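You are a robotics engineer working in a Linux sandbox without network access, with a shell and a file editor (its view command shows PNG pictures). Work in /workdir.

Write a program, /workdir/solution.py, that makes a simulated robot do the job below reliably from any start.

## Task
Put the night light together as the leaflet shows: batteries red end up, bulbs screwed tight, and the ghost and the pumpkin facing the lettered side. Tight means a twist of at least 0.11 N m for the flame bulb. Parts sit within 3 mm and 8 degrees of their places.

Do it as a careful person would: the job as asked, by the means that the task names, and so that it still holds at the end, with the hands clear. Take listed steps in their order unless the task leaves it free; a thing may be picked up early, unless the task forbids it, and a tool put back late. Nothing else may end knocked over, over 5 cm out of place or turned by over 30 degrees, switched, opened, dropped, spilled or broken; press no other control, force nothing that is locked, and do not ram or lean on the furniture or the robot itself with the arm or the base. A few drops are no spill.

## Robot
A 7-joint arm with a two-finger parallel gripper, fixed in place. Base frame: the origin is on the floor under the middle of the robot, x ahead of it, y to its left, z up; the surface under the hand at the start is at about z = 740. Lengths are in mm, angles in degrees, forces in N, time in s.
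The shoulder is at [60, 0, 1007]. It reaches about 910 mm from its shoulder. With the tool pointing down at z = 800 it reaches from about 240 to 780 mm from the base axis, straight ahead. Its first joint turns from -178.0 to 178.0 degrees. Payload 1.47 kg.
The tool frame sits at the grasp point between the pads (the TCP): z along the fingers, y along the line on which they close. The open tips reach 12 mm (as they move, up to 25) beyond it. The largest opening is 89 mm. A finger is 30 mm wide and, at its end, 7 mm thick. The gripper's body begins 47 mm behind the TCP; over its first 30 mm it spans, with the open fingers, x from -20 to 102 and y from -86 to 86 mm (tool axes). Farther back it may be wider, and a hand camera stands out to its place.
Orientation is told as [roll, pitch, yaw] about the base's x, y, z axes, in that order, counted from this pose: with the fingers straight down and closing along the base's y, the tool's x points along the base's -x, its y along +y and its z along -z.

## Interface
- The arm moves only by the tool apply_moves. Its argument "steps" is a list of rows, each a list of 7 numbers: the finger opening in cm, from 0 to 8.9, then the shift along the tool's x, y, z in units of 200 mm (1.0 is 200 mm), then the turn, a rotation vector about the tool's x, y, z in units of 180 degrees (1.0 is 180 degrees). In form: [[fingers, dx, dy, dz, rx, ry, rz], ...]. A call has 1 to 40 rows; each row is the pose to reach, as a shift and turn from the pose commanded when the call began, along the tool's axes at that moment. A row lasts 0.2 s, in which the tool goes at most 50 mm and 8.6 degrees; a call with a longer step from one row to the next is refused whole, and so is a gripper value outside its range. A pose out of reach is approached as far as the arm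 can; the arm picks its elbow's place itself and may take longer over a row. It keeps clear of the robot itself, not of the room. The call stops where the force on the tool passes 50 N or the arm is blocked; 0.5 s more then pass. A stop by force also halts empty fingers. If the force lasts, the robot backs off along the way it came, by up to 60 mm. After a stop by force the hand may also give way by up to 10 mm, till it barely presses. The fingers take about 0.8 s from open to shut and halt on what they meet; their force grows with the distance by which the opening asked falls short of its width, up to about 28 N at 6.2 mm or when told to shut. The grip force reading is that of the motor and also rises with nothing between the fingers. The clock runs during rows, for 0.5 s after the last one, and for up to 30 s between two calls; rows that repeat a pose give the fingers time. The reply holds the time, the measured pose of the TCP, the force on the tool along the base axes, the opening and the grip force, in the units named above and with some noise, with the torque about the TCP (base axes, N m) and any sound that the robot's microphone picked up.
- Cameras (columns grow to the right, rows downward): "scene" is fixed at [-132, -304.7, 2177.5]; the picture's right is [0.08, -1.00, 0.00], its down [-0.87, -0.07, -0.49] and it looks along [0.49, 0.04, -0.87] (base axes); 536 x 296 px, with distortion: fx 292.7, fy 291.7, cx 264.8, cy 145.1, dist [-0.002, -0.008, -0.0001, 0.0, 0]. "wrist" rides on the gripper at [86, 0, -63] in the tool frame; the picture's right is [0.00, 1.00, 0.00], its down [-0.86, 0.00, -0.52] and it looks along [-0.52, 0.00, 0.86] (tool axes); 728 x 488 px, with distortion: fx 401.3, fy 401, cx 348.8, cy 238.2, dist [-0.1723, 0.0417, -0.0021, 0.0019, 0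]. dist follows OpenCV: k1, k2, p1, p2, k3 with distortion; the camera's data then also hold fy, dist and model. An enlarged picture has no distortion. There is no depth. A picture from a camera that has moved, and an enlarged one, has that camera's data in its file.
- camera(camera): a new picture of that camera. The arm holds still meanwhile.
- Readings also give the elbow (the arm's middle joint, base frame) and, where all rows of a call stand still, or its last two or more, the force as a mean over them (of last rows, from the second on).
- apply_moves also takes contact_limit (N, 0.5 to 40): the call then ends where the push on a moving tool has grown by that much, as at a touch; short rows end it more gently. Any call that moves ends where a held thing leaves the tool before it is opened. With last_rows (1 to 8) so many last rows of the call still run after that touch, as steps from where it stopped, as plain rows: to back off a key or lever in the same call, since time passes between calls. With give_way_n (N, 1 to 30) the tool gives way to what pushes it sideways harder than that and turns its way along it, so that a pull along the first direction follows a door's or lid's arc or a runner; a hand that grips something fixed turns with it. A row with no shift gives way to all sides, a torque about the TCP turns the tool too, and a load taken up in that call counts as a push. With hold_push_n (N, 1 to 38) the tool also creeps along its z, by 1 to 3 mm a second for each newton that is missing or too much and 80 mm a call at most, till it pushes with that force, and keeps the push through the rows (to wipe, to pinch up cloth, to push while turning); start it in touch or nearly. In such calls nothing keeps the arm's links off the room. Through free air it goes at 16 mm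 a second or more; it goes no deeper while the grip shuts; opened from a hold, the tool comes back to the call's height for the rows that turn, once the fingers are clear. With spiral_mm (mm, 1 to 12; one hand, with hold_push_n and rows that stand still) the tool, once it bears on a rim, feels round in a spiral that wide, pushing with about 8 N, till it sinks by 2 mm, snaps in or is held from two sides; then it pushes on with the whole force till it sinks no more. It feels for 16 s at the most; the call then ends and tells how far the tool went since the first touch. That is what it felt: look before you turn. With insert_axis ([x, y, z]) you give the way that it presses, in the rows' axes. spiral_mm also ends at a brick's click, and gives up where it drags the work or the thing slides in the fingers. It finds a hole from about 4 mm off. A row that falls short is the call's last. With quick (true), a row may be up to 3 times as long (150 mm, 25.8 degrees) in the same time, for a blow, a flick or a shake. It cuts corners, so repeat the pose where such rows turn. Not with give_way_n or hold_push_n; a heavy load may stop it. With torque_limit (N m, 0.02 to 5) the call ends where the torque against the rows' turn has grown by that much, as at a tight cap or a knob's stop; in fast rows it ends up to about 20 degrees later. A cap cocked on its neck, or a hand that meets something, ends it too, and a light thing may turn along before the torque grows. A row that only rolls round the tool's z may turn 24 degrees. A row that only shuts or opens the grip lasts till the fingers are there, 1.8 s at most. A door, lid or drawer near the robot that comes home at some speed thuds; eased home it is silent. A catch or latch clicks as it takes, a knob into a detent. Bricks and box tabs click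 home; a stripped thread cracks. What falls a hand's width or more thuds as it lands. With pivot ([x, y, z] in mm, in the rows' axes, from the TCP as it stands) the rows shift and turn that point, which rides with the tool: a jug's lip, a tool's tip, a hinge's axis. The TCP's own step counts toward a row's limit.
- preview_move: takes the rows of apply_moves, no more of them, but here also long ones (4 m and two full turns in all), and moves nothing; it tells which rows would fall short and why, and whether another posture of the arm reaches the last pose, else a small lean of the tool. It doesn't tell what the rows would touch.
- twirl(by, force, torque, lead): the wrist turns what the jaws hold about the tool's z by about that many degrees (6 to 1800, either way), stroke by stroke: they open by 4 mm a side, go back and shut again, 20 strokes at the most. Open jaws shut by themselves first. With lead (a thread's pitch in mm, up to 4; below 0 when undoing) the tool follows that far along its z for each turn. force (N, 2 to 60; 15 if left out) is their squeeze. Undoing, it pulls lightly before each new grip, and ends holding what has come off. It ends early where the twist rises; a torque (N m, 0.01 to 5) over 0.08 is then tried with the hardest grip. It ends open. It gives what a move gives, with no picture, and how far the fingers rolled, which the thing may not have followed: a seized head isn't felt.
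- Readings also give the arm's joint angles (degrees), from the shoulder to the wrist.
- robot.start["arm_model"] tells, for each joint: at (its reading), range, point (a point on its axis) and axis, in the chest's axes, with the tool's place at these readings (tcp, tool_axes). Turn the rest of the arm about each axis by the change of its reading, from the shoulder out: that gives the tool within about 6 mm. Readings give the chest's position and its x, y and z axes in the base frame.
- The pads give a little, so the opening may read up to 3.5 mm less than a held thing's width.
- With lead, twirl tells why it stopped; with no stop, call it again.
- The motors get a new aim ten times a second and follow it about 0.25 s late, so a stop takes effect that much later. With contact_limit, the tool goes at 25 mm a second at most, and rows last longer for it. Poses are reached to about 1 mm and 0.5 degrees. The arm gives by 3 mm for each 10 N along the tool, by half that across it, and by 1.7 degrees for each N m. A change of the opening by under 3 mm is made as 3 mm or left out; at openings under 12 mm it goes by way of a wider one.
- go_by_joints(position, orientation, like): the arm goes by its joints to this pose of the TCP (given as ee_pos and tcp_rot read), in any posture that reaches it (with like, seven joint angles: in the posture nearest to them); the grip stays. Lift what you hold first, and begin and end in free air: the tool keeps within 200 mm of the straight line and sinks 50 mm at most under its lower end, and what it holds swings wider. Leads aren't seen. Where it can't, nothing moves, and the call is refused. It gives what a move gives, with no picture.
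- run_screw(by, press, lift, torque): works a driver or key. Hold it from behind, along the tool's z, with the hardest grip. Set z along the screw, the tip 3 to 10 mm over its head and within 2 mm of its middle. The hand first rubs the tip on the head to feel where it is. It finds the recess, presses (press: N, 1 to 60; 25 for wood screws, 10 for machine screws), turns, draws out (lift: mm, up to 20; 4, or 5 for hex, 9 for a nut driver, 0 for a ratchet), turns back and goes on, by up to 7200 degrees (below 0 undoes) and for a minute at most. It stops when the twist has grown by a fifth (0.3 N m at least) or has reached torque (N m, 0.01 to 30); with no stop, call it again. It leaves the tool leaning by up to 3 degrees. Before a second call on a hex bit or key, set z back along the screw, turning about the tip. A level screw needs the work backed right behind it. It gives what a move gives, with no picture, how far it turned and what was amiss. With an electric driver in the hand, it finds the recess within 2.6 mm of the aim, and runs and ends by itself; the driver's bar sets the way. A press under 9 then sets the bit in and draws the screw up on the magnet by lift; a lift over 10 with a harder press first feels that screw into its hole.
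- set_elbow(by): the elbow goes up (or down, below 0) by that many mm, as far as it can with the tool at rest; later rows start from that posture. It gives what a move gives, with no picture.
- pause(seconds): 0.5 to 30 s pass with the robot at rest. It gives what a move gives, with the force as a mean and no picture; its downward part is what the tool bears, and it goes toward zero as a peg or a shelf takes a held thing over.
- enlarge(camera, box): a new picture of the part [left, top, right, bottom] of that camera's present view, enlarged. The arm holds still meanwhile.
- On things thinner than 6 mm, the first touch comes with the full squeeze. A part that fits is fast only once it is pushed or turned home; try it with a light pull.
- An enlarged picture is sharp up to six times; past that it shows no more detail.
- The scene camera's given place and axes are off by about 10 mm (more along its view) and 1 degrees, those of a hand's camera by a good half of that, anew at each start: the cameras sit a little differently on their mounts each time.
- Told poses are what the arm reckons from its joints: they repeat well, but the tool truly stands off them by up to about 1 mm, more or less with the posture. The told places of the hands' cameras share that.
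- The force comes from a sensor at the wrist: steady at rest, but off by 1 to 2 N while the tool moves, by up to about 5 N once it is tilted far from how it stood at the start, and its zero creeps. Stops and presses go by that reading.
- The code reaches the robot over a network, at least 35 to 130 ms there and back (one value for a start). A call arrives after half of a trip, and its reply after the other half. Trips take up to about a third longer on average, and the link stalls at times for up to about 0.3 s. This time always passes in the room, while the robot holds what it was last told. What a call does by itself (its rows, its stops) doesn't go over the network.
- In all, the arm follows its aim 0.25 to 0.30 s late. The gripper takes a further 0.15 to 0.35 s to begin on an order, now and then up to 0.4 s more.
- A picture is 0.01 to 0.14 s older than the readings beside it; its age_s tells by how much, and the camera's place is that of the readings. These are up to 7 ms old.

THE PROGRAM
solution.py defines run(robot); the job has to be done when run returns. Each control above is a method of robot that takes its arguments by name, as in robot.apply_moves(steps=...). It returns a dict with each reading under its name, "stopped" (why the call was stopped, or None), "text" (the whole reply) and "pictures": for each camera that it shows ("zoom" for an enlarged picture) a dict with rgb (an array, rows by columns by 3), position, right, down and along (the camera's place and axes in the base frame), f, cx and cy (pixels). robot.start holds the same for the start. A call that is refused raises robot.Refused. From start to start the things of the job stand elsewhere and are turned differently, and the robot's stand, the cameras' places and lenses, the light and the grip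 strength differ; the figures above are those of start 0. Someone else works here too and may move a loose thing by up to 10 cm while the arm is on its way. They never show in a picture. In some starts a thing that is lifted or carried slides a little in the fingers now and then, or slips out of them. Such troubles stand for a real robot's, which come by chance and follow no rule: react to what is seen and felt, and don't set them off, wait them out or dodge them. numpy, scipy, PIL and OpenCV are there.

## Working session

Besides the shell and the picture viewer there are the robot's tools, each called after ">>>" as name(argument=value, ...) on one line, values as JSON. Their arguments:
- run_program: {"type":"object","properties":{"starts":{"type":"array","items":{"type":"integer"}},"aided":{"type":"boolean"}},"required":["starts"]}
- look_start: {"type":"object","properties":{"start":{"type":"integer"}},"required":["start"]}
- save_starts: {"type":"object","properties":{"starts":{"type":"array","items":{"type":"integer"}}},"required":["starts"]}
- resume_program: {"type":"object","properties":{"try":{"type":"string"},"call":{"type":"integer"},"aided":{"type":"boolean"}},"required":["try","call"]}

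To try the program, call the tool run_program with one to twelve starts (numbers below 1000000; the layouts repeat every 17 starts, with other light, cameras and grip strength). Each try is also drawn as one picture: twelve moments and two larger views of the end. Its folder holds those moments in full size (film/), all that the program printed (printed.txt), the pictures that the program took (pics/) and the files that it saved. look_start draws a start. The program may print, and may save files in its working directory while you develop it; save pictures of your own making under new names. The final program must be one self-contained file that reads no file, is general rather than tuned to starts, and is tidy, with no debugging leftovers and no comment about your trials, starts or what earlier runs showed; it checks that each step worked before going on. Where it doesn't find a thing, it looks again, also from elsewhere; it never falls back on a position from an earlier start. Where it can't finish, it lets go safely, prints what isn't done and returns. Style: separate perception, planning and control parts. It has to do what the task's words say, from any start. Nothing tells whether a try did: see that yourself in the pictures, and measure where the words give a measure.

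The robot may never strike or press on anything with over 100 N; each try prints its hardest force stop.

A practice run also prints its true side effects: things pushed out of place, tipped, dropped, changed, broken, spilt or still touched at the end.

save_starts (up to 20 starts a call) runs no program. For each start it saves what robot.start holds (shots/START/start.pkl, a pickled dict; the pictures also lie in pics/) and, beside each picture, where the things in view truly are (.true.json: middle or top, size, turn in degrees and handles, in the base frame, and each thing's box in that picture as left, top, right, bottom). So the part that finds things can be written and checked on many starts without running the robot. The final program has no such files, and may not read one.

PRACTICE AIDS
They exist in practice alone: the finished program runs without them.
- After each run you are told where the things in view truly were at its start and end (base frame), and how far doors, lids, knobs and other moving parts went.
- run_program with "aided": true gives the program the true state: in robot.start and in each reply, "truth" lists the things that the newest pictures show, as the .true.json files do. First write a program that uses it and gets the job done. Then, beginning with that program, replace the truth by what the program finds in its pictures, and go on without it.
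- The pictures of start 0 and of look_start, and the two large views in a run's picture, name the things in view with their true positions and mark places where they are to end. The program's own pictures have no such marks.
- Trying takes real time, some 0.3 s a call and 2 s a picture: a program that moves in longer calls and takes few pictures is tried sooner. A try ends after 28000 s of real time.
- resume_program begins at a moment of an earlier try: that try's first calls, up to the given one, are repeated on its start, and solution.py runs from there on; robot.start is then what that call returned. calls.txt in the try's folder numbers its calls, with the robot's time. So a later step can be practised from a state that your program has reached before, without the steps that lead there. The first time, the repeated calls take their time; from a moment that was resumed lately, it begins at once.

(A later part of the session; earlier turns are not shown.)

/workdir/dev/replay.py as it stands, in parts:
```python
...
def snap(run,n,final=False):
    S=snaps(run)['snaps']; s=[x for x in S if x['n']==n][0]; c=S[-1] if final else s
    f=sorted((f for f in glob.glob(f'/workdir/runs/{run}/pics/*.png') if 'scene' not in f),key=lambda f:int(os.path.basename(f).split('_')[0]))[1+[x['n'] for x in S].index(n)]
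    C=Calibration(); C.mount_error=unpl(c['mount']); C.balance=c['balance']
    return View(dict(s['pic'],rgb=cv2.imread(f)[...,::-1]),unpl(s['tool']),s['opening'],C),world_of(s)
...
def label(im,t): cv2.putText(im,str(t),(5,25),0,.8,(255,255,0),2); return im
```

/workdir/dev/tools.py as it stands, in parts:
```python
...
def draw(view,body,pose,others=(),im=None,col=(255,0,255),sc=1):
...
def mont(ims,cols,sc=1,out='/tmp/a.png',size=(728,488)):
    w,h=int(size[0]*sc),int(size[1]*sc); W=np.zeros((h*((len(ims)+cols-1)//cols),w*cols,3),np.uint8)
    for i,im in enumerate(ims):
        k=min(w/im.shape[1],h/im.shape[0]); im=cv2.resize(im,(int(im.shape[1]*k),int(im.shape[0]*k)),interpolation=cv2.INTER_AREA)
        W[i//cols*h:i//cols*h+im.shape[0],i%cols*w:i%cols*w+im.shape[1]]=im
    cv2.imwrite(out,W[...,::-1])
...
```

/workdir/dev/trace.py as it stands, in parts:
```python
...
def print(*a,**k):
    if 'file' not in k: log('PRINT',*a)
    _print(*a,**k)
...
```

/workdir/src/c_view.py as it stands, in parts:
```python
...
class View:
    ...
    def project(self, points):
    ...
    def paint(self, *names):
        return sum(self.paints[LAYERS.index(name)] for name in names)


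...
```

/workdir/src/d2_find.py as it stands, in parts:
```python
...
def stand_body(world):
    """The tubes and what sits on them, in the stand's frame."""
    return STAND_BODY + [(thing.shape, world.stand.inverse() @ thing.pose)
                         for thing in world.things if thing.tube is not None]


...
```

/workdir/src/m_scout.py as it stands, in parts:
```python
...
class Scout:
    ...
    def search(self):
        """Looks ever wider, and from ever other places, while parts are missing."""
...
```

```bash
cd /workdir; cat src/h_grasp.py src/k_hand.py src/l_mover.py
```

```text
HOVER = 70.0
PAD_HALF, PAD_LENGTH = 15.0, 30.0
MOST_LEAN = 62.0
LEAST_GAP = 2.5


class Grasp(NamedTuple):
    thing: Thing
    fitting: bool  # whether the thing can go on its tube in this grasp
    held: Pose  # the thing in the tool's frame
    width: float
    opening: float  # of the fingers on their way to it
    skew: float  # by which the closing fingers turn a lying thing
    cost: float

    @property
    def tool(self):
        return skewed(self.thing, self.skew) @ self.held.inverse()


def skewed(thing, skew):
    return thing.pose.turned(turn(UP, skew), thing.middle)


def grasp_frame(azimuth, pitch):
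    """A tool orientation in a thing's frame that closes across the thing's axis.

    At pitch 0 the fingers point down that axis; more pitch lowers the camera.
    """
    return turn(UP, azimuth) @ turn(EY, -pitch) @ TOOL_DOWN


@cache
def pad_places(name, pitch, fitting, best):
    """Where the middle of the finger tips may lie (outward, height) on a part, and the costs."""
    kind, frame = KINDS[name], grasp_frame(0, pitch)
    low, _, high = kind.band
    tips = grid_points(np.arange(-14, 15), [0], np.arange(low - 14, high + 12))
    keep_out = {"collar": (22, 6.9), "battery": (10, 27) if fitting else None}.get(name)
    if name == "collar" and abs(pitch) > 90:
        (low, best, high), keep_out = (1, 4, 7), None
    heights = np.arange(low, high + 0.5)
    on_pad = (heights[:, None] * UP - tips[:, None]) @ frame
    depth = np.minimum.reduce([PAD_HALF - np.abs(on_pad[..., 0]), -on_pad[..., 2],
                               PAD_LENGTH + on_pad[..., 2]])
    hold = np.clip(depth / 3, 0, 1)
    length = hold.sum(axis=1)
    hold /= np.maximum(length, 1e-6)[:, None]
    costs = (np.maximum(min(11, high - low) - length, 0) / 3 + np.abs(hold @ heights - best) / 12
             + np.abs(np.sum(hold * on_pad[..., 0], axis=1)) / 15
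             - np.sum(hold * on_pad[..., 2], axis=1) / 60)
    usable = length > 3.2
    if keep_out:
        barred = (grid_points(np.linspace(-1, 1, 23) * keep_out[0], [0],
                              keep_out[1] - np.arange(0, 30, 2)) - tips[:, None]) @ frame
        usable &= ~np.any((np.abs(barred[..., 0]) < PAD_HALF) & (barred[..., 2] < 0), axis=1)
    order = by_cost(np.where(usable, costs, np.inf))
    return tips[order], costs[order]


def grip_width(name, pitch):
    return 2 * SHAPES[name].radius if name == "collar" and abs(pitch) > 90 else KINDS[name].width


def crowding(gap):
    return np.inf if gap < LEAST_GAP else (max(0.0, 12 - gap) / 4.5) ** 2


def cheapest(grasps):
    return min(filter(None, grasps), default=None, key=lambda grasp: grasp.cost)


def failures_near(thing, tool):
    """How often taking a thing has failed with the tool turned about so."""
    return sum(np.linalg.norm(turn_vector(tool.R.T @ R)) < 15 for R in thing.failures)


class Planner(Router):
    """Chooses how to take a part, and how to put it on its tube or down on the mat."""

    def reach(self, tools, rise=50.0):
        """The joint angles at these poses, and the most strain on the ways to and from them."""
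        Q, strain = self.model.solve([tool.shifted(shift) for tool in tools
                                      for shift in (0, HOVER * approach(tool), rise * UP)])
        return Q[::3], strain.reshape(-1, 3).max(axis=1)

    def room(self, tool, joints, opening, cloud):
        """The least gap that the hand has at this pose and on its ways to and from it."""
        hover = HOVER * approach(tool)
        shifts = [t * hover for t in (0, 0.2, 0.5, 1)] + [20 * UP, 50 * UP, hover + 50 * UP]
        gap = self.arm_gap(joints, cloud)
        cloud = cloud[np.sum((cloud - tool([0, 0, -110])) ** 2, axis=1) < 250 ** 2]
        for shift in shifts:
            if gap >= LEAST_GAP:
                gap = min(gap, hand_gap(tool.shifted(shift), opening, cloud, 12.0))
        return gap

    def _candidates(self, thing, fitting):
        """For each orientation of the tool, the best place of the pads that clears the desk."""
        low_side, azimuths = heading(thing.pose.R.T @ -UP), np.arange(0, 360, 15)
        if 60 < thing.tilt < 120:
            azimuths = np.add.outer([0, 180], [0, 4, -4, 8, -8, 13, -13, 20, -20, 30, -30]).ravel()
        heights = KINDS[thing.kind].band[1:2]
        if thing.kind == "battery" and not fitting:
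            heights = (25, 14, 36, 6, 44)
        for pitch, height in product(range(-10, 81, 10) if fitting else range(-170, 181, 10), heights):
            tips, costs = pad_places(thing.kind, pitch, fitting, height)
            width = grip_width(thing.kind, pitch)
            corners = grid_points([-PAD_HALF, PAD_HALF], [-width / 2 - 11, width / 2 + 11], [0])
            for azimuth in low_side + azimuths:
                R = thing.pose.R @ grasp_frame(azimuth, pitch)
                lean = angle_between(R[:, 2], -UP)
                if lean > MOST_LEAN or not len(tips):
                    continue
                places = thing.pose(tips @ turn(UP, azimuth).T)
                ends = places[:, None] + corners @ R.T
                gaps = (ends[..., 2] - self.world.support(ends, 3.0)).min(axis=1)
                total = np.where(gaps > 1.8, costs + np.maximum(4 - gaps, 0) / 5, np.inf)
                i = total.argmin()
                cost, style = total[i] + (lean / 55) ** 2 + abs(R[2, 1]) * 4, (pitch, height, i)
                cost += abs(height - heights[0]) / 30
                if fitting:
                    cost += (pitch / 40) ** 2 + 0.8 * (pitch < 0)
                if fitting and thing.kind in FACES:
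                    cost, style = cost + min(2.0, (wrap(azimuth - 90) / 50) ** 2), (pitch, azimuth)
                if np.isfinite(cost):
                    yield Pose(places[i] - tip_depth(width) * R[:, 2], R), width, cost, style

    def _best_transfer(self, thing, fitting, setting_for, skew=0.0):
        """The grasp that, with the best setting down that it allows, costs least."""
        pose, slack = skewed(thing, skew), abs(np.sin(np.radians(skew))) * thing.shape.height
        options = list(self._candidates(Thing(thing.kind, pose), fitting))
        if not options:
            return None
        Q, strain = self.reach([option[0] for option in options])
        costs = strain + abs(skew) / 8 + [cost + 2 * failures_near(thing, tool)
                                          for tool, _, cost, _ in options]
        cloud, settings, best, limit = self.world.obstacles(without=[thing]), {}, None, np.inf
        for i in by_cost(costs):
            tool, width, _, style = options[i]
            if best and costs[i] + min(settings.values()) > limit - 0.2:
                break
            if costs[i] + settings.get(style, 0) >= limit:
                continue
            cost, opening = min(
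                ((costs[i] + extra + crowding(self.room(tool, Q[i], opening, cloud)), opening)
                 for opening, extra in ((width + slack + 14, 0), (width + slack + 7, 1))
                 if self.floor_gap(tool, opening) >= 1), default=(np.inf, None))
            held = tool.inverse() @ pose
            if cost < limit and style not in settings:
                settings[style] = setting_for(thing, held, width)[1]
            if cost < limit and cost + settings[style] < limit:
                limit = cost + settings[style]
                best = Grasp(thing, fitting, held, width, opening, skew, limit)
        return best

    def _best_setting(self, thing, held, opening, goals, costs, rise=50.0):
        """The cheapest of these poses of a held thing, to be reached from above, and its cost."""
        tools = [goal @ held.inverse() for goal in goals]
        Q, strain = self.reach(tools, rise)
        costs, cloud = strain + costs, self.world.obstacles(without=[thing])
        best, limit = None, np.inf
        for i in by_cost(costs):
            if costs[i] >= limit:
                break
            if self.floor_gap(tools[i], opening) > 1.0:
                cost = costs[i] + crowding(self.room(tools[i], Q[i], opening, cloud))
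                if cost < limit:
                    best, limit = goals[i], cost
        return best, limit

    def fitting(self, thing, held, width, tube, joints=None):
        """The pose at which a held part is let go on its tube, and its cost."""
        entering, engaged, let_go, _ = KINDS[thing.kind].heights
        height = engaged - 3 if thing.kind == "battery" else let_go
        spins = [0] if thing.kind in FACES else np.arange(0, 360, 15)
        goals = [self.world.tube_top(tube) @ Pose(height * UP, turn(UP, spin)) for spin in spins]
        costs = np.zeros(len(goals))
        if joints is not None:
            Q = self.model.solve([goal @ held.inverse() for goal in goals])[0]
            costs = np.abs(Q[:, 6] - joints[6]) / 400
        return self._best_setting(thing, held, width + 9, goals, costs, entering + 35 - height)

    def _free_spots(self, thing):
        """A few roomy places on the mat, well within reach."""
        spots = self.world.mat(grid_points(np.arange(-380, 381, 20), np.arange(-110, 111, 20), [0]))
        cloud = self.world.obstacles(without=[thing])[::4, :2]
        room = np.array([np.linalg.norm(cloud - spot[:2], axis=1).min() for spot in spots])
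        reach = np.linalg.norm((spots - self.model.shoulder)[:, :2], axis=1)
        costs = (np.maximum(110 - room, 0) / 25 + np.maximum(np.abs(reach - 500) - 60, 0) / 50
                 + np.linalg.norm(spots - thing.middle, axis=1) / 1000)
        chosen = []
        for i in by_cost(np.where(room > thing.shape.reach + 10, costs, np.inf)):
            if len(chosen) < 3 and all(np.linalg.norm(spots[i] - spot) > 70 for spot, _ in chosen):
                chosen.append((spots[i], costs[i]))
        return chosen

    def parking(self, thing, held, width, spots=None):
        """The pose at which a held part is put down on the mat, to be taken anew, and its cost."""
        azimuth = heading(held.R.T @ EY) - 90
        goals, costs, next_tools = [], [], []
        for (spot, cost), tilt, flip, yaw in product(spots or self._free_spots(thing),
                                                     KINDS[thing.kind].rests, (0, 180), range(0, 360, 30)):
            rest = rest_pose(self.world, thing.shape, spot, tilt, yaw)
            goal = rest @ Pose(R=turn(UP, flip - azimuth))
            lean = angle_between((goal @ held.inverse()).axis, -UP)
            if lean <= MOST_LEAN and (tilt or not flip):
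                again = grasp_frame(0, max(0, tilt - 45))
                goals.append(goal)
                next_tools.append(rest @ Pose(thing.shape.middle - 25 * again[:, 2], again))
                costs.append(cost + (lean / 55) ** 2 + (tilt / 60) ** 2)
        if not goals:
            return None, np.inf
        costs = costs + np.minimum(self.model.solve(next_tools)[1], 5)
        return self._best_setting(thing, held, width + 9, goals, costs)

    def any_place(self, thing):
        """A pose just over the mat for a held part, tilted as it is."""
        spot = (self._free_spots(thing) or [(self.world.mat.p, 0)])[0][0]
        return thing.pose.shifted(spot + thing.shape.rest_height(thing.tilt) * UP - thing.middle)

    def grasp_to_fit(self, thing, tube):
        return self._best_transfer(thing, True, lambda *grip: self.fitting(*grip, tube))

    def grasp_to_park(self, thing):
        """In a narrow place, the fingers may meet a lying part askew."""
        spots, best = self._free_spots(thing), None
        for skew in (0, 15, -15, 30, -30) if 60 < thing.tilt < 120 else (0,):
            if best is None or best.cost > 5 + abs(skew) / 8:
                best = cheapest([best, self._best_transfer(
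                    thing, False, lambda *grip: self.parking(*grip, spots), skew)])
        return best

    def next_grasp(self, kind, tube):
        """The best grasp toward putting a part of this kind on the tube, or None.

        It may be one that only parks the part, or a neighbour that is in the way.
        """
        parts = self.world.loose(kind)
        parts = [part for part in parts if self.world.perched(part)] or parts
        direct = cheapest(self.grasp_to_fit(part, tube) for part in parts)
        if direct and (direct.cost < 6 or direct.thing.parked):
            return direct
        neighbours = [thing for thing in self.world.loose() if thing.kind not in (kind, "cup")
                      and any(np.linalg.norm(thing.middle - part.middle) < 110 for part in parts)]
        return (cheapest(self.grasp_to_park(part) for part in parts if not part.parked) or direct
                or cheapest(self.grasp_to_park(thing) for thing in neighbours + parts))

    def release_height(self, thing, top):
        """How low over a tube's top the held part can go before the hand touches something."""
        _, engaged, let_go, _ = KINDS[thing.kind].heights
        cloud = self.world.obstacles()
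        for height in np.arange(let_go - 0.5, engaged - 2):
            tool = Pose(top.p + height * UP, thing.pose.upright().R) @ thing.held.inverse()
            if hand_gap(tool, KINDS[thing.kind].width + 2, cloud) > LEAST_GAP:
                return height
        return engaged - 2

    def screwing(self, bulb, joints):
        """The tool's pose for turning a bulb that sits on its tube."""
        place = bulb.pose.p + (6 + tip_depth(KINDS["bulb"].width)) * UP
        tools = [Pose(place, turn(UP, roll) @ TOOL_DOWN) for roll in np.arange(0, 360, 15)]
        Q, strain = self.reach(tools)
        cloud = self.world.obstacles(without=[bulb])
        costs = [s + abs(q[6]) / 100 + abs(q[6] - joints[6]) / 400
                 + crowding(self.room(tool, q, 47.0, cloud)) for tool, q, s in zip(tools, Q, strain)]
        return tools[np.argmin(costs)] if np.isfinite(min(costs)) else None


# =============================================================================
# Control
# =============================================================================

def reported_pose(reply):
    turned = Rotation.from_euler("xyz", reply["tcp_rot"], degrees=True).as_matrix()
    return Pose(reply["ee_pos"], turned @ TOOL_DOWN)


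def between(a, b, t):
    spin = Rotation.from_rotvec(t * turn_vector(a.R.T @ b.R), degrees=True).as_matrix()
    return Pose(a.p + t * (b.p - a.p), a.R @ spin)


class Hand:
    """Moves the tool and the fingers, and takes the pictures."""

    MAX_ROWS = 40

    def __init__(self, robot):
        self.robot, self.reply = robot, robot.start
        self.model = ArmModel(robot.start)
        self.asked_opening = 89.0
        self.calibration = Calibration()
        self.first_picture = robot.start["pictures"]["wrist"]
        self.told_mount = self.pose.inverse() @ self._view(self.first_picture).told

    @property
    def pose(self):
        return reported_pose(self.reply)

    @property
    def joints(self):
        return np.array(self.reply["joint angles"], float)

    @property
    def opening(self):
        return float(self.reply["opening"])

    @property
    def force(self):
        return np.array(self.reply["ft_force"], float)

    def send(self, poses, **options):
        """One call through these poses. Returns why it stopped, or None."""
        base = self.pose
        rows = [[self.asked_opening / 10, *(base.local(pose.p) / 200),
                 *(turn_vector(base.R.T @ pose.R) / 180)] for pose in poses]
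        self.reply = self.robot.apply_moves(steps=np.array(rows).tolist(), **options)
        short = [key for key in self.reply if key.startswith("out of reach")]
        return self.reply["stopped"] or (short[0] if short else None)

    def move(self, *waypoints, step=35.0, **options):
        """Goes straight from waypoint to waypoint. Returns why it stopped, or None."""
        poses = [self.pose]
        for goal in waypoints:
            start = poses[-1]
            count = int(np.ceil(max(np.linalg.norm(goal.p - start.p) / step, 1e-6,
                                    np.linalg.norm(turn_vector(start.R.T @ goal.R)) / 7.5)))
            poses += [between(start, goal, (i + 1) / count) for i in range(count)]
        poses = poses[1:]
        while poses:
            base = self.pose.R
            count = 1
            while (count < min(len(poses), self.MAX_ROWS)
                   and np.linalg.norm(turn_vector(base.T @ poses[count].R)) < 100):
                count += 1
            stopped = self.send(poses[:count], **options)
            if stopped:
                return stopped
            poses = poses[count:]
        return None

    def set_fingers(self, opening):
        self.asked_opening = float(np.clip(opening, 0, 89))
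        return self.send([self.pose] * 2)

    def go_by_joints(self, pose, joints):
        orientation = Rotation.from_matrix(pose.R @ TOOL_DOWN.T).as_euler("xyz", degrees=True)
        try:
            self.reply = self.robot.go_by_joints(position=pose.p.tolist(),
                                                 orientation=orientation.tolist(),
                                                 like=joints.tolist())
        except self.robot.Refused as refusal:
            return str(refusal)
        return self.reply["stopped"]

    def twirl(self, degrees, torque):
        """Screws what lies between the fingers. Returns whether the twist rose to the torque."""
        self.reply = self.robot.twirl(by=degrees, force=15, torque=torque,
                                      lead=float(np.sign(degrees)) * THREAD_PITCH)
        self.asked_opening = self.opening
        return "rose to the torque" in (self.reply["stopped"] or "")

    def _view(self, picture):
        return View(picture, self.pose, self.opening, self.calibration)

    def look(self):
        return self._view(self.robot.camera(camera="wrist")["pictures"]["wrist"])

    def present_view(self):
        """The camera's geometry as it stands now, without a new picture."""
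        view = self._view(self.first_picture)
        view.told = self.pose @ self.told_mount
        return view

    def look_at(self, points):
        """An enlarged picture that takes in these points."""
        view = self.present_view()
        pixels = np.clip(view.project(points), 0, view.size)
        low, high = pixels.min(axis=0), pixels.max(axis=0)
        half = view.size / 2 * np.clip(((high - low) / view.size).max(), 1 / 6, 1)
        middle = np.clip((low + high) / 2, half, view.size - half)
        box = np.r_[middle - half, middle + half].round().astype(int).tolist()
        return self._view(self.robot.enlarge(camera="wrist", box=box)["pictures"]["zoom"])


class Setback(Exception):
    """A step went otherwise than planned."""


class Mover:
    """Takes the hand about the desk, and watches over what it holds."""

    SQUEEZE = 8.0

    def __init__(self, hand, planner):
        self.hand, self.planner, self.world = hand, planner, planner.world

    def go(self, *waypoints, **options):
        """Goes straight through these poses. Returns why it stopped, or None."""
        stopped = self.hand.move(*waypoints, **options)
        self._watch_load(stopped)
        return stopped

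    def shift(self, by, **options):
        return self.go(self.hand.pose.shifted(by), **options)

    def _watch_load(self, stopped):
        hand, load = self.hand, self.world.load
        if load is None:
            return
        if stopped:
            hand.set_fingers(hand.asked_opening)
        load.pose = hand.pose @ load.held
        if hand.opening < hand.asked_opening + 1.5:
            self.world.lose(load)
            raise Setback(f"the {load.kind} slipped out of the fingers")

    def _fly(self, goal):
        """Goes over everything to above the goal. Returns whether the posture is as planned."""
        hand, load = self.hand, self.world.load
        cargo = np.zeros((0, 3)) if load is None else load.held(load.shape.cloud[::5])
        way, joints = self.planner.route(hand.pose, hand.joints, goal, hand.asked_opening, cargo)
        return not self.go(*way) and np.abs(hand.joints - joints).max() < 35

    def untwist(self, goal):
        """Brings the arm into its elbow-up posture for the goal, high in free air."""
        self.go(self.planner.aloft(self.hand.pose)[0])
        self._watch_load(self.hand.go_by_joints(*self.planner.aloft(goal)))

    def travel(self, goal):
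        """Goes to a pose in free air, coming down on it with care."""
        if not self._fly(goal):
            self.untwist(goal)
            self._fly(goal)
        above = self.hand.pose
        if not above.close_to(goal, 400, 10):
            raise Setback("the arm doesn't get there")
        stopped = self.go(goal, contact_limit=8) if not above.close_to(goal, 2, 1) else None
        if stopped and not self.hand.pose.close_to(goal, 4, 2):
            self.go(above)
            raise Setback("the way down is barred")

    def grip(self, grasp):
        """Goes from above to the grasp, and shuts the fingers on the thing."""
        hand, thing, tool = self.hand, grasp.thing, grasp.tool
        tool = tool.shifted(max(0.0, 1.5 - self.planner.floor_gap(tool, grasp.width)) * UP)
        hover = tool.shifted(HOVER * approach(tool))
        self.go(hover)
        stopped = (self.go(tool.shifted(8 * approach(tool)), step=4, contact_limit=4)
                   or self.go(tool, step=1.5, contact_limit=3))
        if hand.pose.close_to(tool, 4, 3):
            if stopped:
                self.shift(1.0 * UP)
            hand.set_fingers(grasp.width - self.SQUEEZE)
            if abs(hand.opening + 0.7 - grasp.width) < 3.5:
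                thing.pose = skewed(thing, grasp.skew)
                thing.held = hand.pose.inverse() @ thing.pose
                return
            hand.set_fingers(grasp.opening)
        self.go(hover, step=15)
        raise Setback(f"the fingers missed the {thing.kind}")

    def release(self):
        """Opens the fingers and draws them away."""
        self.world.load.held = None
        self.hand.set_fingers(self.hand.opening + 10)
        self.shift(HOVER * approach(self.hand.pose), step=15)
```

```bash
cd /workdir; grep -n -A22 "SHIFT" runs/024_start218/dev.log | cut -c1-190 | head -90
```

```text
35:  74   171s SHIFT stand belief [19.9 77.4  0. ]
36-  77   176s  in_hand True 0.99 [-1.7 -0.   2. ] 1.3
37-  77   176s  stand False 0.08 [0. 0. 0.]
38-  80   183s  find_stand 1 0.17 None
39-  82   184s  find_stand 1 0.18 None
40-  84   187s  find_stand 1 0.15 None
41-  84   187s PRINT collar, right tube: the stand isn't found
42-  84   187s STEP collar 2 real 321 cpu 45
43-  88   198s  in_hand True 0.93 [0.6 1.  0.9] 0.2
44-  91   202s   stop apply_moves stopped in row 13: the force on the tool changed by as much as was asked; the commanded po [-0.1, 0.1, 0.8] 
45-  94   209s GRASP collar 2 ('collar', 'fit', 'cost 2.1 skew 0 lean 0 pitch -0', array([330.8, 421.3, 753.8]))
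46-  99   225s  relocate collar True 0.87 [ 0.4 -0.1  2.2] err [-0.8 -0.7  0.9] tilt 0/0
47- 103   234s  grip 32.6 27.7 [ 0.  -0.2 -0.2] [ 48.2  23.1   9.3 121.1  -6.5  36.5 -48.6]
48- 107   239s  in_hand True 0.92 [-0.9 -0.3  0.7] 0.8
49- 107   239s  stand False 0.06 [0. 0. 0.]
50- 109   242s  find_stand 1 0.21 None
51- 111   244s  find_stand 1 0.21 None
52- 113   246s  find_stand 1 0.15 None
53- 113   246s PRINT collar, right tube: the stand isn't found
54- 113   246s STEP collar 2 real 391 cpu 48
55- 117   258s  in_hand True 0.98 [0.7 0.1 0.6] 0.3
56- 120   262s   stop apply_moves stopped in row 10: the force on the tool changed by as much as was asked; the commanded po [0.1, 0.1, 0.6] 
57- 123   268s GRASP collar 2 ('collar', 'fit', 'cost 2.1 skew 0 lean 0 pitch 0', array([330.1, 354.4, 754.9]))
```

```bash
cd /workdir; grep -A75 "DROP pumpkin" runs/024_start239/dev.log | cut -c1-200 | grep -v "  stop" | head -70
```

```text
 611  1564s DROP pumpkin 132
 614  1569s PRINT pumpkin, middle tube: the pumpkin slipped out of the fingers
 614  1569s STEP pumpkin 1 real 1821 cpu 124
 616  1573s  candle 0.89 [ 0.1 -0.2  0.3]
 616  1573s  on_tube pumpkin False 0.13 [-0.   0.  12.2] err [ 24.1 136.5 145.4] tilt 0/140 yaw 50
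 620  1584s  untwist [ 54.7 -49.7 -37.  152.7 -24.1  40.1  -8.9] [ 18.  -30.6  -3.8 136.1  18.3  46.3 -39.6]
 624  1588s  find_stand 2 0.83 (array([564.2, 318.3, 745.6]), np.float64(-28.2))
 624  1588s  parts 2 [('pumpkin', [62.0, -25.0], 143)] missing []
 628  1599s  relocate pumpkin True 0.45 [13.5 -1.6 -1.1] err [-3.3 -7.   0.4] tilt 145/140 yaw 95
 628  1599s  face pumpkin False -84 err [-3.3 -7.   0.4] tilt 145/140 yaw 11
 632  1609s  relocate pumpkin True 0.48 [-14.    2.7  -0.6] err [ 2.5 -6.6  1.8] tilt 138/140 yaw 87
 632  1609s  face pumpkin False 20 err [ 2.5 -6.6  1.8] tilt 138/140 yaw 107
 635  1618s  relocate pumpkin False 0.32 [0. 0. 0.] err [ 2.5 -6.6  1.8] tilt 138/140 yaw 107
 640  1627s  untwist [ 55.1 -18.9 -46.9 131.6   9.3  34.7 -44.4] [  6.3 -15.   -2.3 122.1  26.   49.1 -53.7]
 642  1629s  find_stand 2 0.77 (array([564.3, 318. , 745.8]), np.float64(-28.3))
 642  1629s  parts 2 [('pumpkin', [55.0, -28.0], 90)] missing []
 642  1629s PRINT pumpkin, middle tube: the pumpkin wasn't where it had been seen
 642  1629s STEP pumpkin 1 real 1870 cpu 129
 645  1636s  relocate pumpkin True 0.41 [ 0.4  0.1 -0.7] err [-6.8 -4.4  4.2] tilt 89/140 yaw -97
 645  1636s  face pumpkin False 90 err [-6.8 -4.4  4.2] tilt 89/140 yaw -6
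 649  1646s  relocate pumpkin True 0.44 [-2.1  4.5 -4.9] err [-7.9 -3.6  3.6] tilt 80/140 yaw 6
 649  1646s  face pumpkin False -7 err [-7.9 -3.6  3.6] tilt 80/140 yaw -1
 654  1664s  relocate pumpkin True 0.64 [ 2.2 -6.9  1.3] err [-6.4 -4.1  5.1] tilt 80/140 yaw -14
 654  1664s  face pumpkin False 1 err [-6.4 -4.1  5.1] tilt 80/140 yaw -13
 657  1670s  relocate pumpkin True 0.58 [-0.3  1.1  0.5] err [-6.7 -4.   5.1] tilt 81/140 yaw -11
 657  1670s  face pumpkin False 0 err [-6.7 -4.   5.1] tilt 81/140 yaw -11
 657  1670s GRASP pumpkin 1 ('pumpkin', 'PARK', 'cost 2.5 skew 0 lean 1 pitch 80', array([533.3, 178. , 774.1]))
 661  1684s  relocate pumpkin False 0.38 [0. 0. 0.] err [-6.7 -4.   5.1] tilt 81/140 yaw -11
 665  1690s  find_stand 2 0.77 (array([564.4, 318.1, 745.6]), np.float64(-28.3))
 665  1690s  parts 2 [] missing ['pumpkin']
 668  1698s  untwist [  6.5  31.4 -31.6  69.   47.1  71.5 -74.3] [-12.1  -8.5  -2.  113.9  31.   59.  -71.1]
 677  1711s  untwist [ 15.7 -30.2  54.1 127.5  14.4  40.9  20.3] [ 73.  -16.9   4.8 124.5 -21.9  45.8  45.7]
 679  1712s  find_stand 4 0.76 (array([564.3, 318.2, 746.1]), np.float64(-28.3))
 679  1712s  parts 4 [] missing ['pumpkin']
 689  1728s  find_stand 5 0.77 (array([564.7, 318.3, 745.8]), np.float64(-28.5))
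 689  1728s  parts 5 [] missing ['pumpkin']
 699  1744s  untwist [  7.2 -42.9  30.1 159.2  47.4  33.5 -42.8] [ 36.1 -31.1  -0.8 137.9   6.6  40.6 -12.9]
 704  1752s  untwist [ 37.9 -33.8  35.6 153.9   9.7  25.2  22.3] [ 67.7 -30.8   5.5 136.2 -16.6  45.8  37.4]
 709  1761s  untwist [ 63.4   5.4  35.4 118.  -42.6  44.4  82.5] [ 94.6  -9.1   4.8 115.  -30.   56.8  68.4]
 711  1763s  find_stand 6 0.82 (array([564.3, 318.7, 745.4]), np.float64(-28.1))
 711  1763s  parts 6 [] missing ['pumpkin']
 711  1763s PRINT pumpkin, middle tube: the pumpkin wasn't where it had been seen
 711  1763s STEP pumpkin 1 real 1999 cpu 146
 714  1774s  candle 0.87 [-0.1 -0.   1.2]
 714  1774s  on_tube pumpkin False 0.15 [-0.   0.  12.2] err [ 24.2 136.6 144.7] tilt 0/140 yaw 50
 720  1788s  untwist [ 78.9 -37.8 -32.  140.2 -30.8  42.1  20.2] [ 42.6 -31.2  -1.1 137.9   1.2  40.1  -3.5]
 727  1799s  untwist [ 11.4  34.5 -41.   66.9  52.6  75.  -76. ] [-12.1  -8.6  -2.1 114.   31.1  58.8 -71.6]
 729  1802s  find_stand 4 0.75 (array([564.4, 318.1, 745.7]), np.float64(-28.3))
 729  1802s  parts 4 [('pumpkin', [62.0, -18.0], 89)] missing []
 733  1815s  relocate pumpkin True 0.54 [ 5.3 21.4 -0.5] err [ 2.9 -7.5  2.7] tilt 91/140 yaw -157
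 733  1815s  face pumpkin False -80 err [ 2.9 -7.5  2.7] tilt 91/140 yaw 123
 737  1824s  relocate pumpkin True 0.48 [ -5.2 -10.7   1.5] err [ 5.  -4.6  5. ] tilt 89/140 yaw 156
 737  1824s  face pumpkin False -0 err [ 5.  -4.6  5. ] tilt 89/140 yaw 156
 740  1830s  relocate pumpkin True 0.39 [-0.9 -2.9 -2.7] err [ 4.6 -4.6  4.1] tilt 86/140 yaw 162
 740  1830s  face pumpkin False -0 err [ 4.6 -4.6  4.1] tilt 86/140 yaw 162
 743  1836s  relocate pumpkin False 0.36 [0. 0. 0.] err [ 4.6 -4.6  4.1] tilt 86/140 yaw 162
 747  1842s  find_stand 2 0.79 (array([564.3, 318.1, 745.7]), np.float64(-28.3))
 747  1842s  parts 2 [('pumpkin', [57.0, -20.0], 140)] missing []
 747  1842s PRINT pumpkin, middle tube: the pumpkin wasn't where it had been seen
 747  1842s STEP pumpkin 1 real 2071 cpu 154
 750  1850s  relocate pumpkin True 0.6 [ 0.1  0.2 -0.4] err [0.3 0.1 0.2] tilt 139/140 yaw -11
 750  1850s  face pumpkin True 10 err [0.3 0.1 0.2] tilt 139/140 yaw -1
 750  1850s GRASP pumpkin 1 ('pumpkin', 'PARK', 'cost 3.1 skew 0 lean 9 pitch 130', array([540.3, 182.1, 769.2]))
 754  1863s  relocate pumpkin True 0.78 [-0.1 -1.1 -0.3] err [-0.4 -0.4  0.4] tilt 137/140 yaw -1
 758  1871s  grip 53.6 19.5 [-0.1  0.4  0.2] [ 48.   28.1 -27.7 113.5  10.3  46.7 114.2]
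 762  1882s  in_hand True 0.39 [ 1.1  0.5 -2.8] 1.6
 768  1894s GRASP pumpkin 1 ('pumpkin', 'PARK', 'cost 2.4 skew 0 lean 0 pitch -90', array([590. , 115.1, 771.6]))
 772  1912s  relocate pumpkin True 0.69 [-0.4  4.2 -2.1] err [-0.3 -0.9  1.4] tilt 84/94 yaw 33
 776  1920s  grip 54.0 20.5 [0.8 0.1 0.2] [ 19.9  27.3 -10.6 112.2  16.9  40.8 -92.5]
 780  1930s  in_hand True 0.64 [-0.3  0.4  0.1] 0.8
```

```bash
cd /workdir; grep -A140 "DROP pumpkin" runs/024_start239/dev.log | cut -c1-200 | grep -v "  stop" | sed -n 68,120p; grep -i -h "pumpkin\|stand" runs/024_start239/printed.txt | tail -5; ls runs/024_start239 runs/024_start239/film | head -40
```

```text
 772  1912s  relocate pumpkin True 0.69 [-0.4  4.2 -2.1] err [-0.3 -0.9  1.4] tilt 84/94 yaw 33
 776  1920s  grip 54.0 20.5 [0.8 0.1 0.2] [ 19.9  27.3 -10.6 112.2  16.9  40.8 -92.5]
 780  1930s  in_hand True 0.64 [-0.3  0.4  0.1] 0.8
 786  1941s GRASP pumpkin 1 ('pumpkin', 'PARK', 'cost 2.4 skew 0 lean 10 pitch 100', array([590. , 115.4, 772. ]))
 790  1956s  relocate pumpkin True 0.25 [-0.9 -3.6  1.5] err [-0.7 -1.3  0.5] tilt 94/94 yaw -0
 794  1964s  grip 53.6 20.0 [ 0.6 -0.2  0.3] [ 33.5  29.6 -26.6 111.5  27.6  44.2  80.1]
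 798  1974s  in_hand True 0.36 [-0.9 -0.   1.9] 1.6
 804  1986s GRASP pumpkin 1 ('pumpkin', 'PARK', 'cost 2.4 skew 0 lean 10 pitch 100', array([591.2, 114.7, 769.5]))
 807  1994s  relocate pumpkin True 0.45 [ 0.  -1.  -0.5] err [-0.7 -0.3 -0.7] tilt 85/87 yaw 7
 811  2004s  grip 54.0 24.6 [-0.2  0.4  0.1] [ 28.6  29.7 -24.3 111.5  37.8  46.   70.1]
 815  2014s  in_hand True 0.41 [0.1 0.5 0.2] 2.9
 821  2025s GRASP pumpkin 1 ('pumpkin', 'PARK', 'cost 2.4 skew 0 lean 10 pitch 100', array([590.8, 114.4, 769.9]))
 824  2034s  relocate pumpkin True 0.46 [-0.3 -0.6 -0.8] err [-0.3 -0.3 -0.7] tilt 85/87 yaw 6
 828  2042s  grip 54.0 19.9 [-0.5 -0.3 -0.3] [ 25.3  28.8 -20.7 112.1  36.   44.8  70.7]
 832  2052s  in_hand True 0.42 [-0.4  0.6  0.5] 2.9
 838  2064s PRINT pumpkin, middle tube: no good grasp was found
 838  2064s STEP pumpkin 1 real 2349 cpu 170
 838  2064s GRASP pumpkin 1 ('pumpkin', 'PARK', 'cost 2.4 skew 0 lean 10 pitch 100', array([590.4, 114.5, 769.4]))
 841  2074s  relocate pumpkin True 0.45 [-0.1 -1.  -0.3] err [-0.5  0.4 -0.6] tilt 85/87 yaw 6
 845  2083s  grip 54.0 24.4 [-0.5  0.6 -0.1] [ 23.6  28.2 -18.5 112.6  34.6  43.7  71.6]
 849  2094s  in_hand True 0.35 [0.2 0.6 0.6] 3.0
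 855  2106s GRASP pumpkin 1 ('pumpkin', 'PARK', 'cost 2.4 skew 0 lean 10 pitch -100', array([590.4, 114.8, 769.4]))
 859  2120s  relocate pumpkin True 0.68 [ 0.2 -0.7  4.3] err [-0.4  0.  -0.8] tilt 95/87 yaw -25
 863  2130s  grip 53.6 20.6 [-0.3  0.  -0.3] [ 15.   27.1  -5.7 112.   11.3  41.2 -88.5]
 867  2141s  in_hand True 0.7 [-0.6 -0.3  5.9] 14.3
 873  2154s GRASP pumpkin 1 ('pumpkin', 'PARK', 'cost 2.4 skew 0 lean 10 pitch 100', array([590.1, 114.2, 770.8]))
 877  2170s  relocate pumpkin True 0.48 [ 2.3 -5.4 -1.6] err [-0.3 -0.4 -0.6] tilt 85/87 yaw 7
 880  2180s  relocate pumpkin True 0.67 [ 0.6 -0.7  2.5] err [ 0.4 -1.   1.1] tilt 87/87 yaw 1
 880  2180s  face pumpkin True 1 err [ 0.4 -1.   1.1] tilt 87/87 yaw 2
 880  2180s GRASP pumpkin 1 ('pumpkin', 'PARK', 'cost 2.4 skew 0 lean 3 pitch 90', array([592.4, 108. , 773.1]))
 883  2190s  relocate pumpkin True 0.55 [-0.8 -0.  -1.9] err [-0.4 -1.1  0. ] tilt 85/87 yaw 8
 887  2199s  grip 54.0 19.8 [0.  0.2 0.4] [ 31.7  29.3 -24.1 111.4  23.6  43.1  81.6]
 891  2209s  in_hand True 0.39 [-0.7  0.3  0.5] 0.4
 897  2220s GRASP pumpkin 1 ('pumpkin', 'PARK', 'cost 2.4 skew 0 lean 10 pitch 100', array([590.6, 114.8, 771.1]))
 900  2229s  relocate pumpkin True 0.29 [-0.3 -0.1  2.6] err [-0.6 -1.5  0.5] tilt 94/94 yaw -2
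 904  2238s  grip 53.6 20.1 [-0.1  0.5 -0.5] [ 32.8  29.4 -25.2 111.6  26.3  43.3  80.7]
 908  2248s  in_hand True 0.42 [-0.9  0.2  2.2] 1.8
 914  2260s PRINT pumpkin, middle tube: no good grasp was found
 914  2260s STEP pumpkin 1 real 2594 cpu 184
 914  2260s GRASP pumpkin 1 ('pumpkin', 'PARK', 'cost 2.4 skew 0 lean 10 pitch 100', array([590.7, 114.7, 769.5]))
 917  2269s  relocate pumpkin True 0.43 [-0.3 -0.7 -0.6] err [-0.5 -0.2 -0.8] tilt 85/87 yaw 8
 921  2278s  grip 54.0 24.3 [ 0.3  0.1 -0.2] [ 27.3  29.3 -22.9 111.8  37.5  45.5  69.3]
 925  2289s  in_hand True 0.33 [-0.2  0.3  0.3] 2.6
 931  2301s GRASP pumpkin 1 ('pumpkin', 'PARK', 'cost 2.4 skew 0 lean 10 pitch 100', array([590.2, 114.9, 769.6]))
 934  2310s  relocate pumpkin True 0.45 [ 0.4 -1.  -0.5] err [-0.4 -0.2 -0.7] tilt 85/87 yaw 8
 938  2319s  grip 54.0 20.3 [ 0.2 -0.1 -0.2] [ 26.1  28.8 -21.4 112.3  36.6  44.5  69.8]
 942  2330s  in_hand True 0.31 [0.  0.1 0.3] 2.4
 948  2343s GRASP pumpkin 1 ('pumpkin', 'PARK', 'cost 2.4 skew 0 lean 10 pitch 100', array([591.1, 114.7, 769.7]))
 951  2351s  relocate pumpkin True 0.54 [ 0.  -1.  -0.6] err [-0.  -0.4 -0.7] tilt 85/87 yaw 9
 955  2360s  grip 54.0 24.7 [-0.3  0.  -0.4] [ 23.   28.5 -18.  112.   33.8  44.2  71.7]
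 959  2371s  in_hand True 0.38 [-0.3  0.8  0.1] 2.9
 965  2382s GRASP pumpkin 1 ('pumpkin', 'PARK', 'cost 2.4 skew 0 lean 0 pitch 90', array([590.3, 114.2, 769.7]))
 968  2391s  relocate pumpkin True 0.53 [ 0.  -1.6  0.7] err [-0.4 -0.4  0.5] tilt 86/87 yaw 7
pumpkin, middle tube: no good grasp was found
pumpkin, middle tube: no good grasp was found
pumpkin, middle tube: no good grasp was found
pumpkin, middle tube: no good grasp was found
Not done: pumpkin on the middle tube
runs/024_start239:
calls.txt
dev.log
film
film.png
pics
printed.txt
snap.pkl
solution.py

runs/024_start239/film:
00_0s.png
01_81s.png
02_148s.png
03_265s.png
04_419s.png
05_703s.png
06_1048s.png
07_1345s.png
08_1659s.png
09_2149s.png
10_2645s.png
11_3112s.png
```

```bash
cd /workdir; cat dev/tools.py; python3 - <<'E'
exec(open('/workdir/dev/replay.py').read())
ims=[]
for n in (77,80,82,84):
    v,W=snap('024_start218',n); ims.append(label(draw(v,stand_body(W),W.stand),n))
mont(ims,2,0.8)
E
```

```text
import sys,glob,pickle,os
np_src=''.join(open(f).read() for f in sorted(glob.glob('/workdir/src/*.py')))
exec(compile(np_src,'solution_src','exec'))
np.set_printoptions(suppress=True,precision=2,linewidth=170)
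def draw(view,body,pose,others=(),im=None,col=(255,0,255),sc=1):
    im=cv2.resize(view.rgb,None,fx=sc,fy=sc) if im is None else im
    e=Edges(view,body,pose,others,1.0)
    if len(e.points)==0: return im
    g,w=e.match(pose,0.4)
    for u,gg,ww in zip(view.project(e.start),g,w):
        ok=abs(gg)<max(.45,e.pixel) and ww>.05
        cv2.circle(im,tuple(int(x) for x in ((u+.5)*sc-.5)*16),int(16*1.3),col if ok else (0,255,255),-1,cv2.LINE_AA,4)
    return im
def mont(ims,cols,sc=1,out='/tmp/a.png',size=(728,488)):
    w,h=int(size[0]*sc),int(size[1]*sc); W=np.zeros((h*((len(ims)+cols-1)//cols),w*cols,3),np.uint8)
    for i,im in enumerate(ims):
        k=min(w/im.shape[1],h/im.shape[0]); im=cv2.resize(im,(int(im.shape[1]*k),int(im.shape[0]*k)),interpolation=cv2.INTER_AREA)
        W[i//cols*h:i//cols*h+im.shape[0],i%cols*w:i%cols*w+im.shape[1]]=im
    cv2.imwrite(out,W[...,::-1])
def load(run):
    out=[]
    for tag,d,k in pickle.load(open(glob.glob(f'/workdir/runs/{run}*/log.pkl')[0],'rb')):
        v=View.__new__(View); v.__dict__={a:(Pose(b['p'],b['R']) if isinstance(b,dict) and 'R' in b else b) for a,b in d.items()}; out.append((tag,v,k))
    return out
```

View /tmp/a.png

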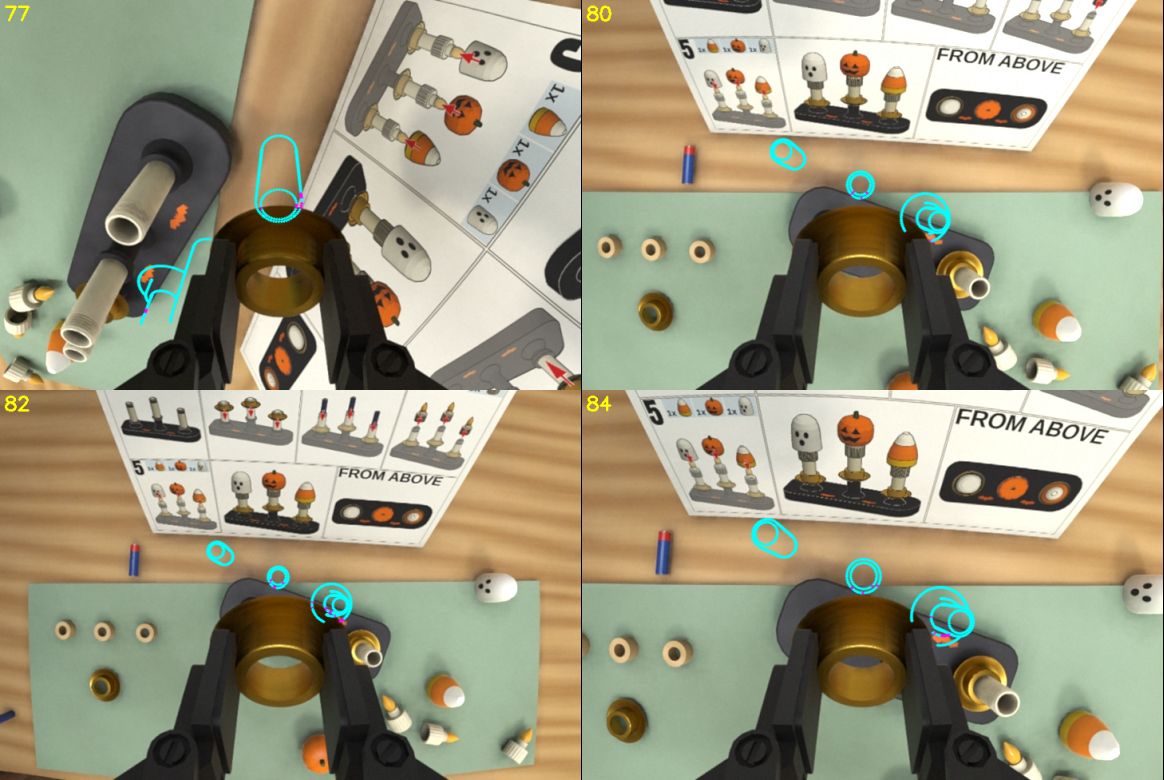

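```bash
cd /workdir; export OMP_NUM_THREADS=1 OPENBLAS_NUM_THREADS=1; cat > /tmp/p.py <<'E'
exec(open('/workdir/dev/replay.py').read())
import re
items=[]
for run in sorted(glob.glob('/workdir/runs/024_*')):
    L=open(run+'/dev.log').read().split('\n'); r=os.path.basename(run)
    ns=[(int(l.split()[0]),re.search(r'tilt (\d+)/(\d+)',l).groups()) for l in L if 'relocate pumpkin' in l and not l.split('tilt ')[1].split()[0].endswith('/0')]
    print(r,[(n,t) for n,t in ns][:14])
    items+=[(r,n) for n,t in ns[:9:2]]
ims=[]
for r,n in items[:16]:
    v,W=snap(r,n); t=[t for t in W.things if t.kind=='pumpkin'][0]
    c=v.project(t.middle); h=int(45*v.f[0]/np.linalg.norm(t.middle-v.eye))
    def crop(im): 
        M=np.array([[110/h,0,110-c[0]*110/h],[0,110/h,110-c[1]*110/h]]); return cv2.warpAffine(im,M,(220,220))
    P=np.uint8(255*np.stack([v.paint('orange'),v.paint('gold','green'),v.paint('dark','red')],-1))
    ims+=[label(crop(v.rgb),r[-3:]+' %d'%n),crop(P)]
mont(ims,8,1,size=(160,160))
E
python3 /tmp/p.py
```

```text
024_start211 []
024_start215 [(748, ('0', '140')), (757, ('0', '140')), (833, ('85', '140')), (845, ('0', '140')), (919, ('74', '140')), (923, ('77', '140')), (928, ('66', '140')), (931, ('65', '140')), (935, ('60', '140')), (938, ('61', '140')), (942, ('62', '140')), (1007, ('0', '94')), (1017, ('93', '94')), (1021, ('93', '94'))]
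024_start218 []
024_start222 []
024_start228 [(1825, ('0', '140')), (1835, ('84', '140')), (1838, ('85', '140')), (1842, ('84', '140')), (1845, ('80', '140')), (1849, ('85', '140')), (1853, ('77', '140')), (1857, ('76', '140')), (1860, ('75', '140')), (1863, ('78', '140')), (1866, ('73', '140')), (1869, ('68', '140')), (1872, ('76', '140')), (1876, ('72', '140'))]
024_start229 [(717, ('86', '140')), (725, ('16', '140')), (729, ('7', '140')), (733, ('7', '140')), (805, ('9', '140')), (812, ('15', '140')), (816, ('6', '140')), (820, ('6', '140')), (890, ('9', '140')), (897, ('15', '140')), (901, ('6', '140')), (905, ('6', '140')), (975, ('9', '140')), (985, ('16', '140'))]
024_start239 [(628, ('145', '140')), (632, ('138', '140')), (635, ('138', '140')), (645, ('89', '140')), (649, ('80', '140')), (654, ('80', '140')), (657, ('81', '140')), (661, ('81', '140')), (733, ('91', '140')), (737, ('89', '140')), (740, ('86', '140')), (743, ('86', '140')), (750, ('139', '140')), (754, ('137', '140'))]
024_start246 []
024_start268 [(505, ('0', '140')), (514, ('139', '140')), (517, ('143', '140')), (522, ('140', '140')), (526, ('140', '140')), (545, ('93', '94'))]
024_start31 []
```

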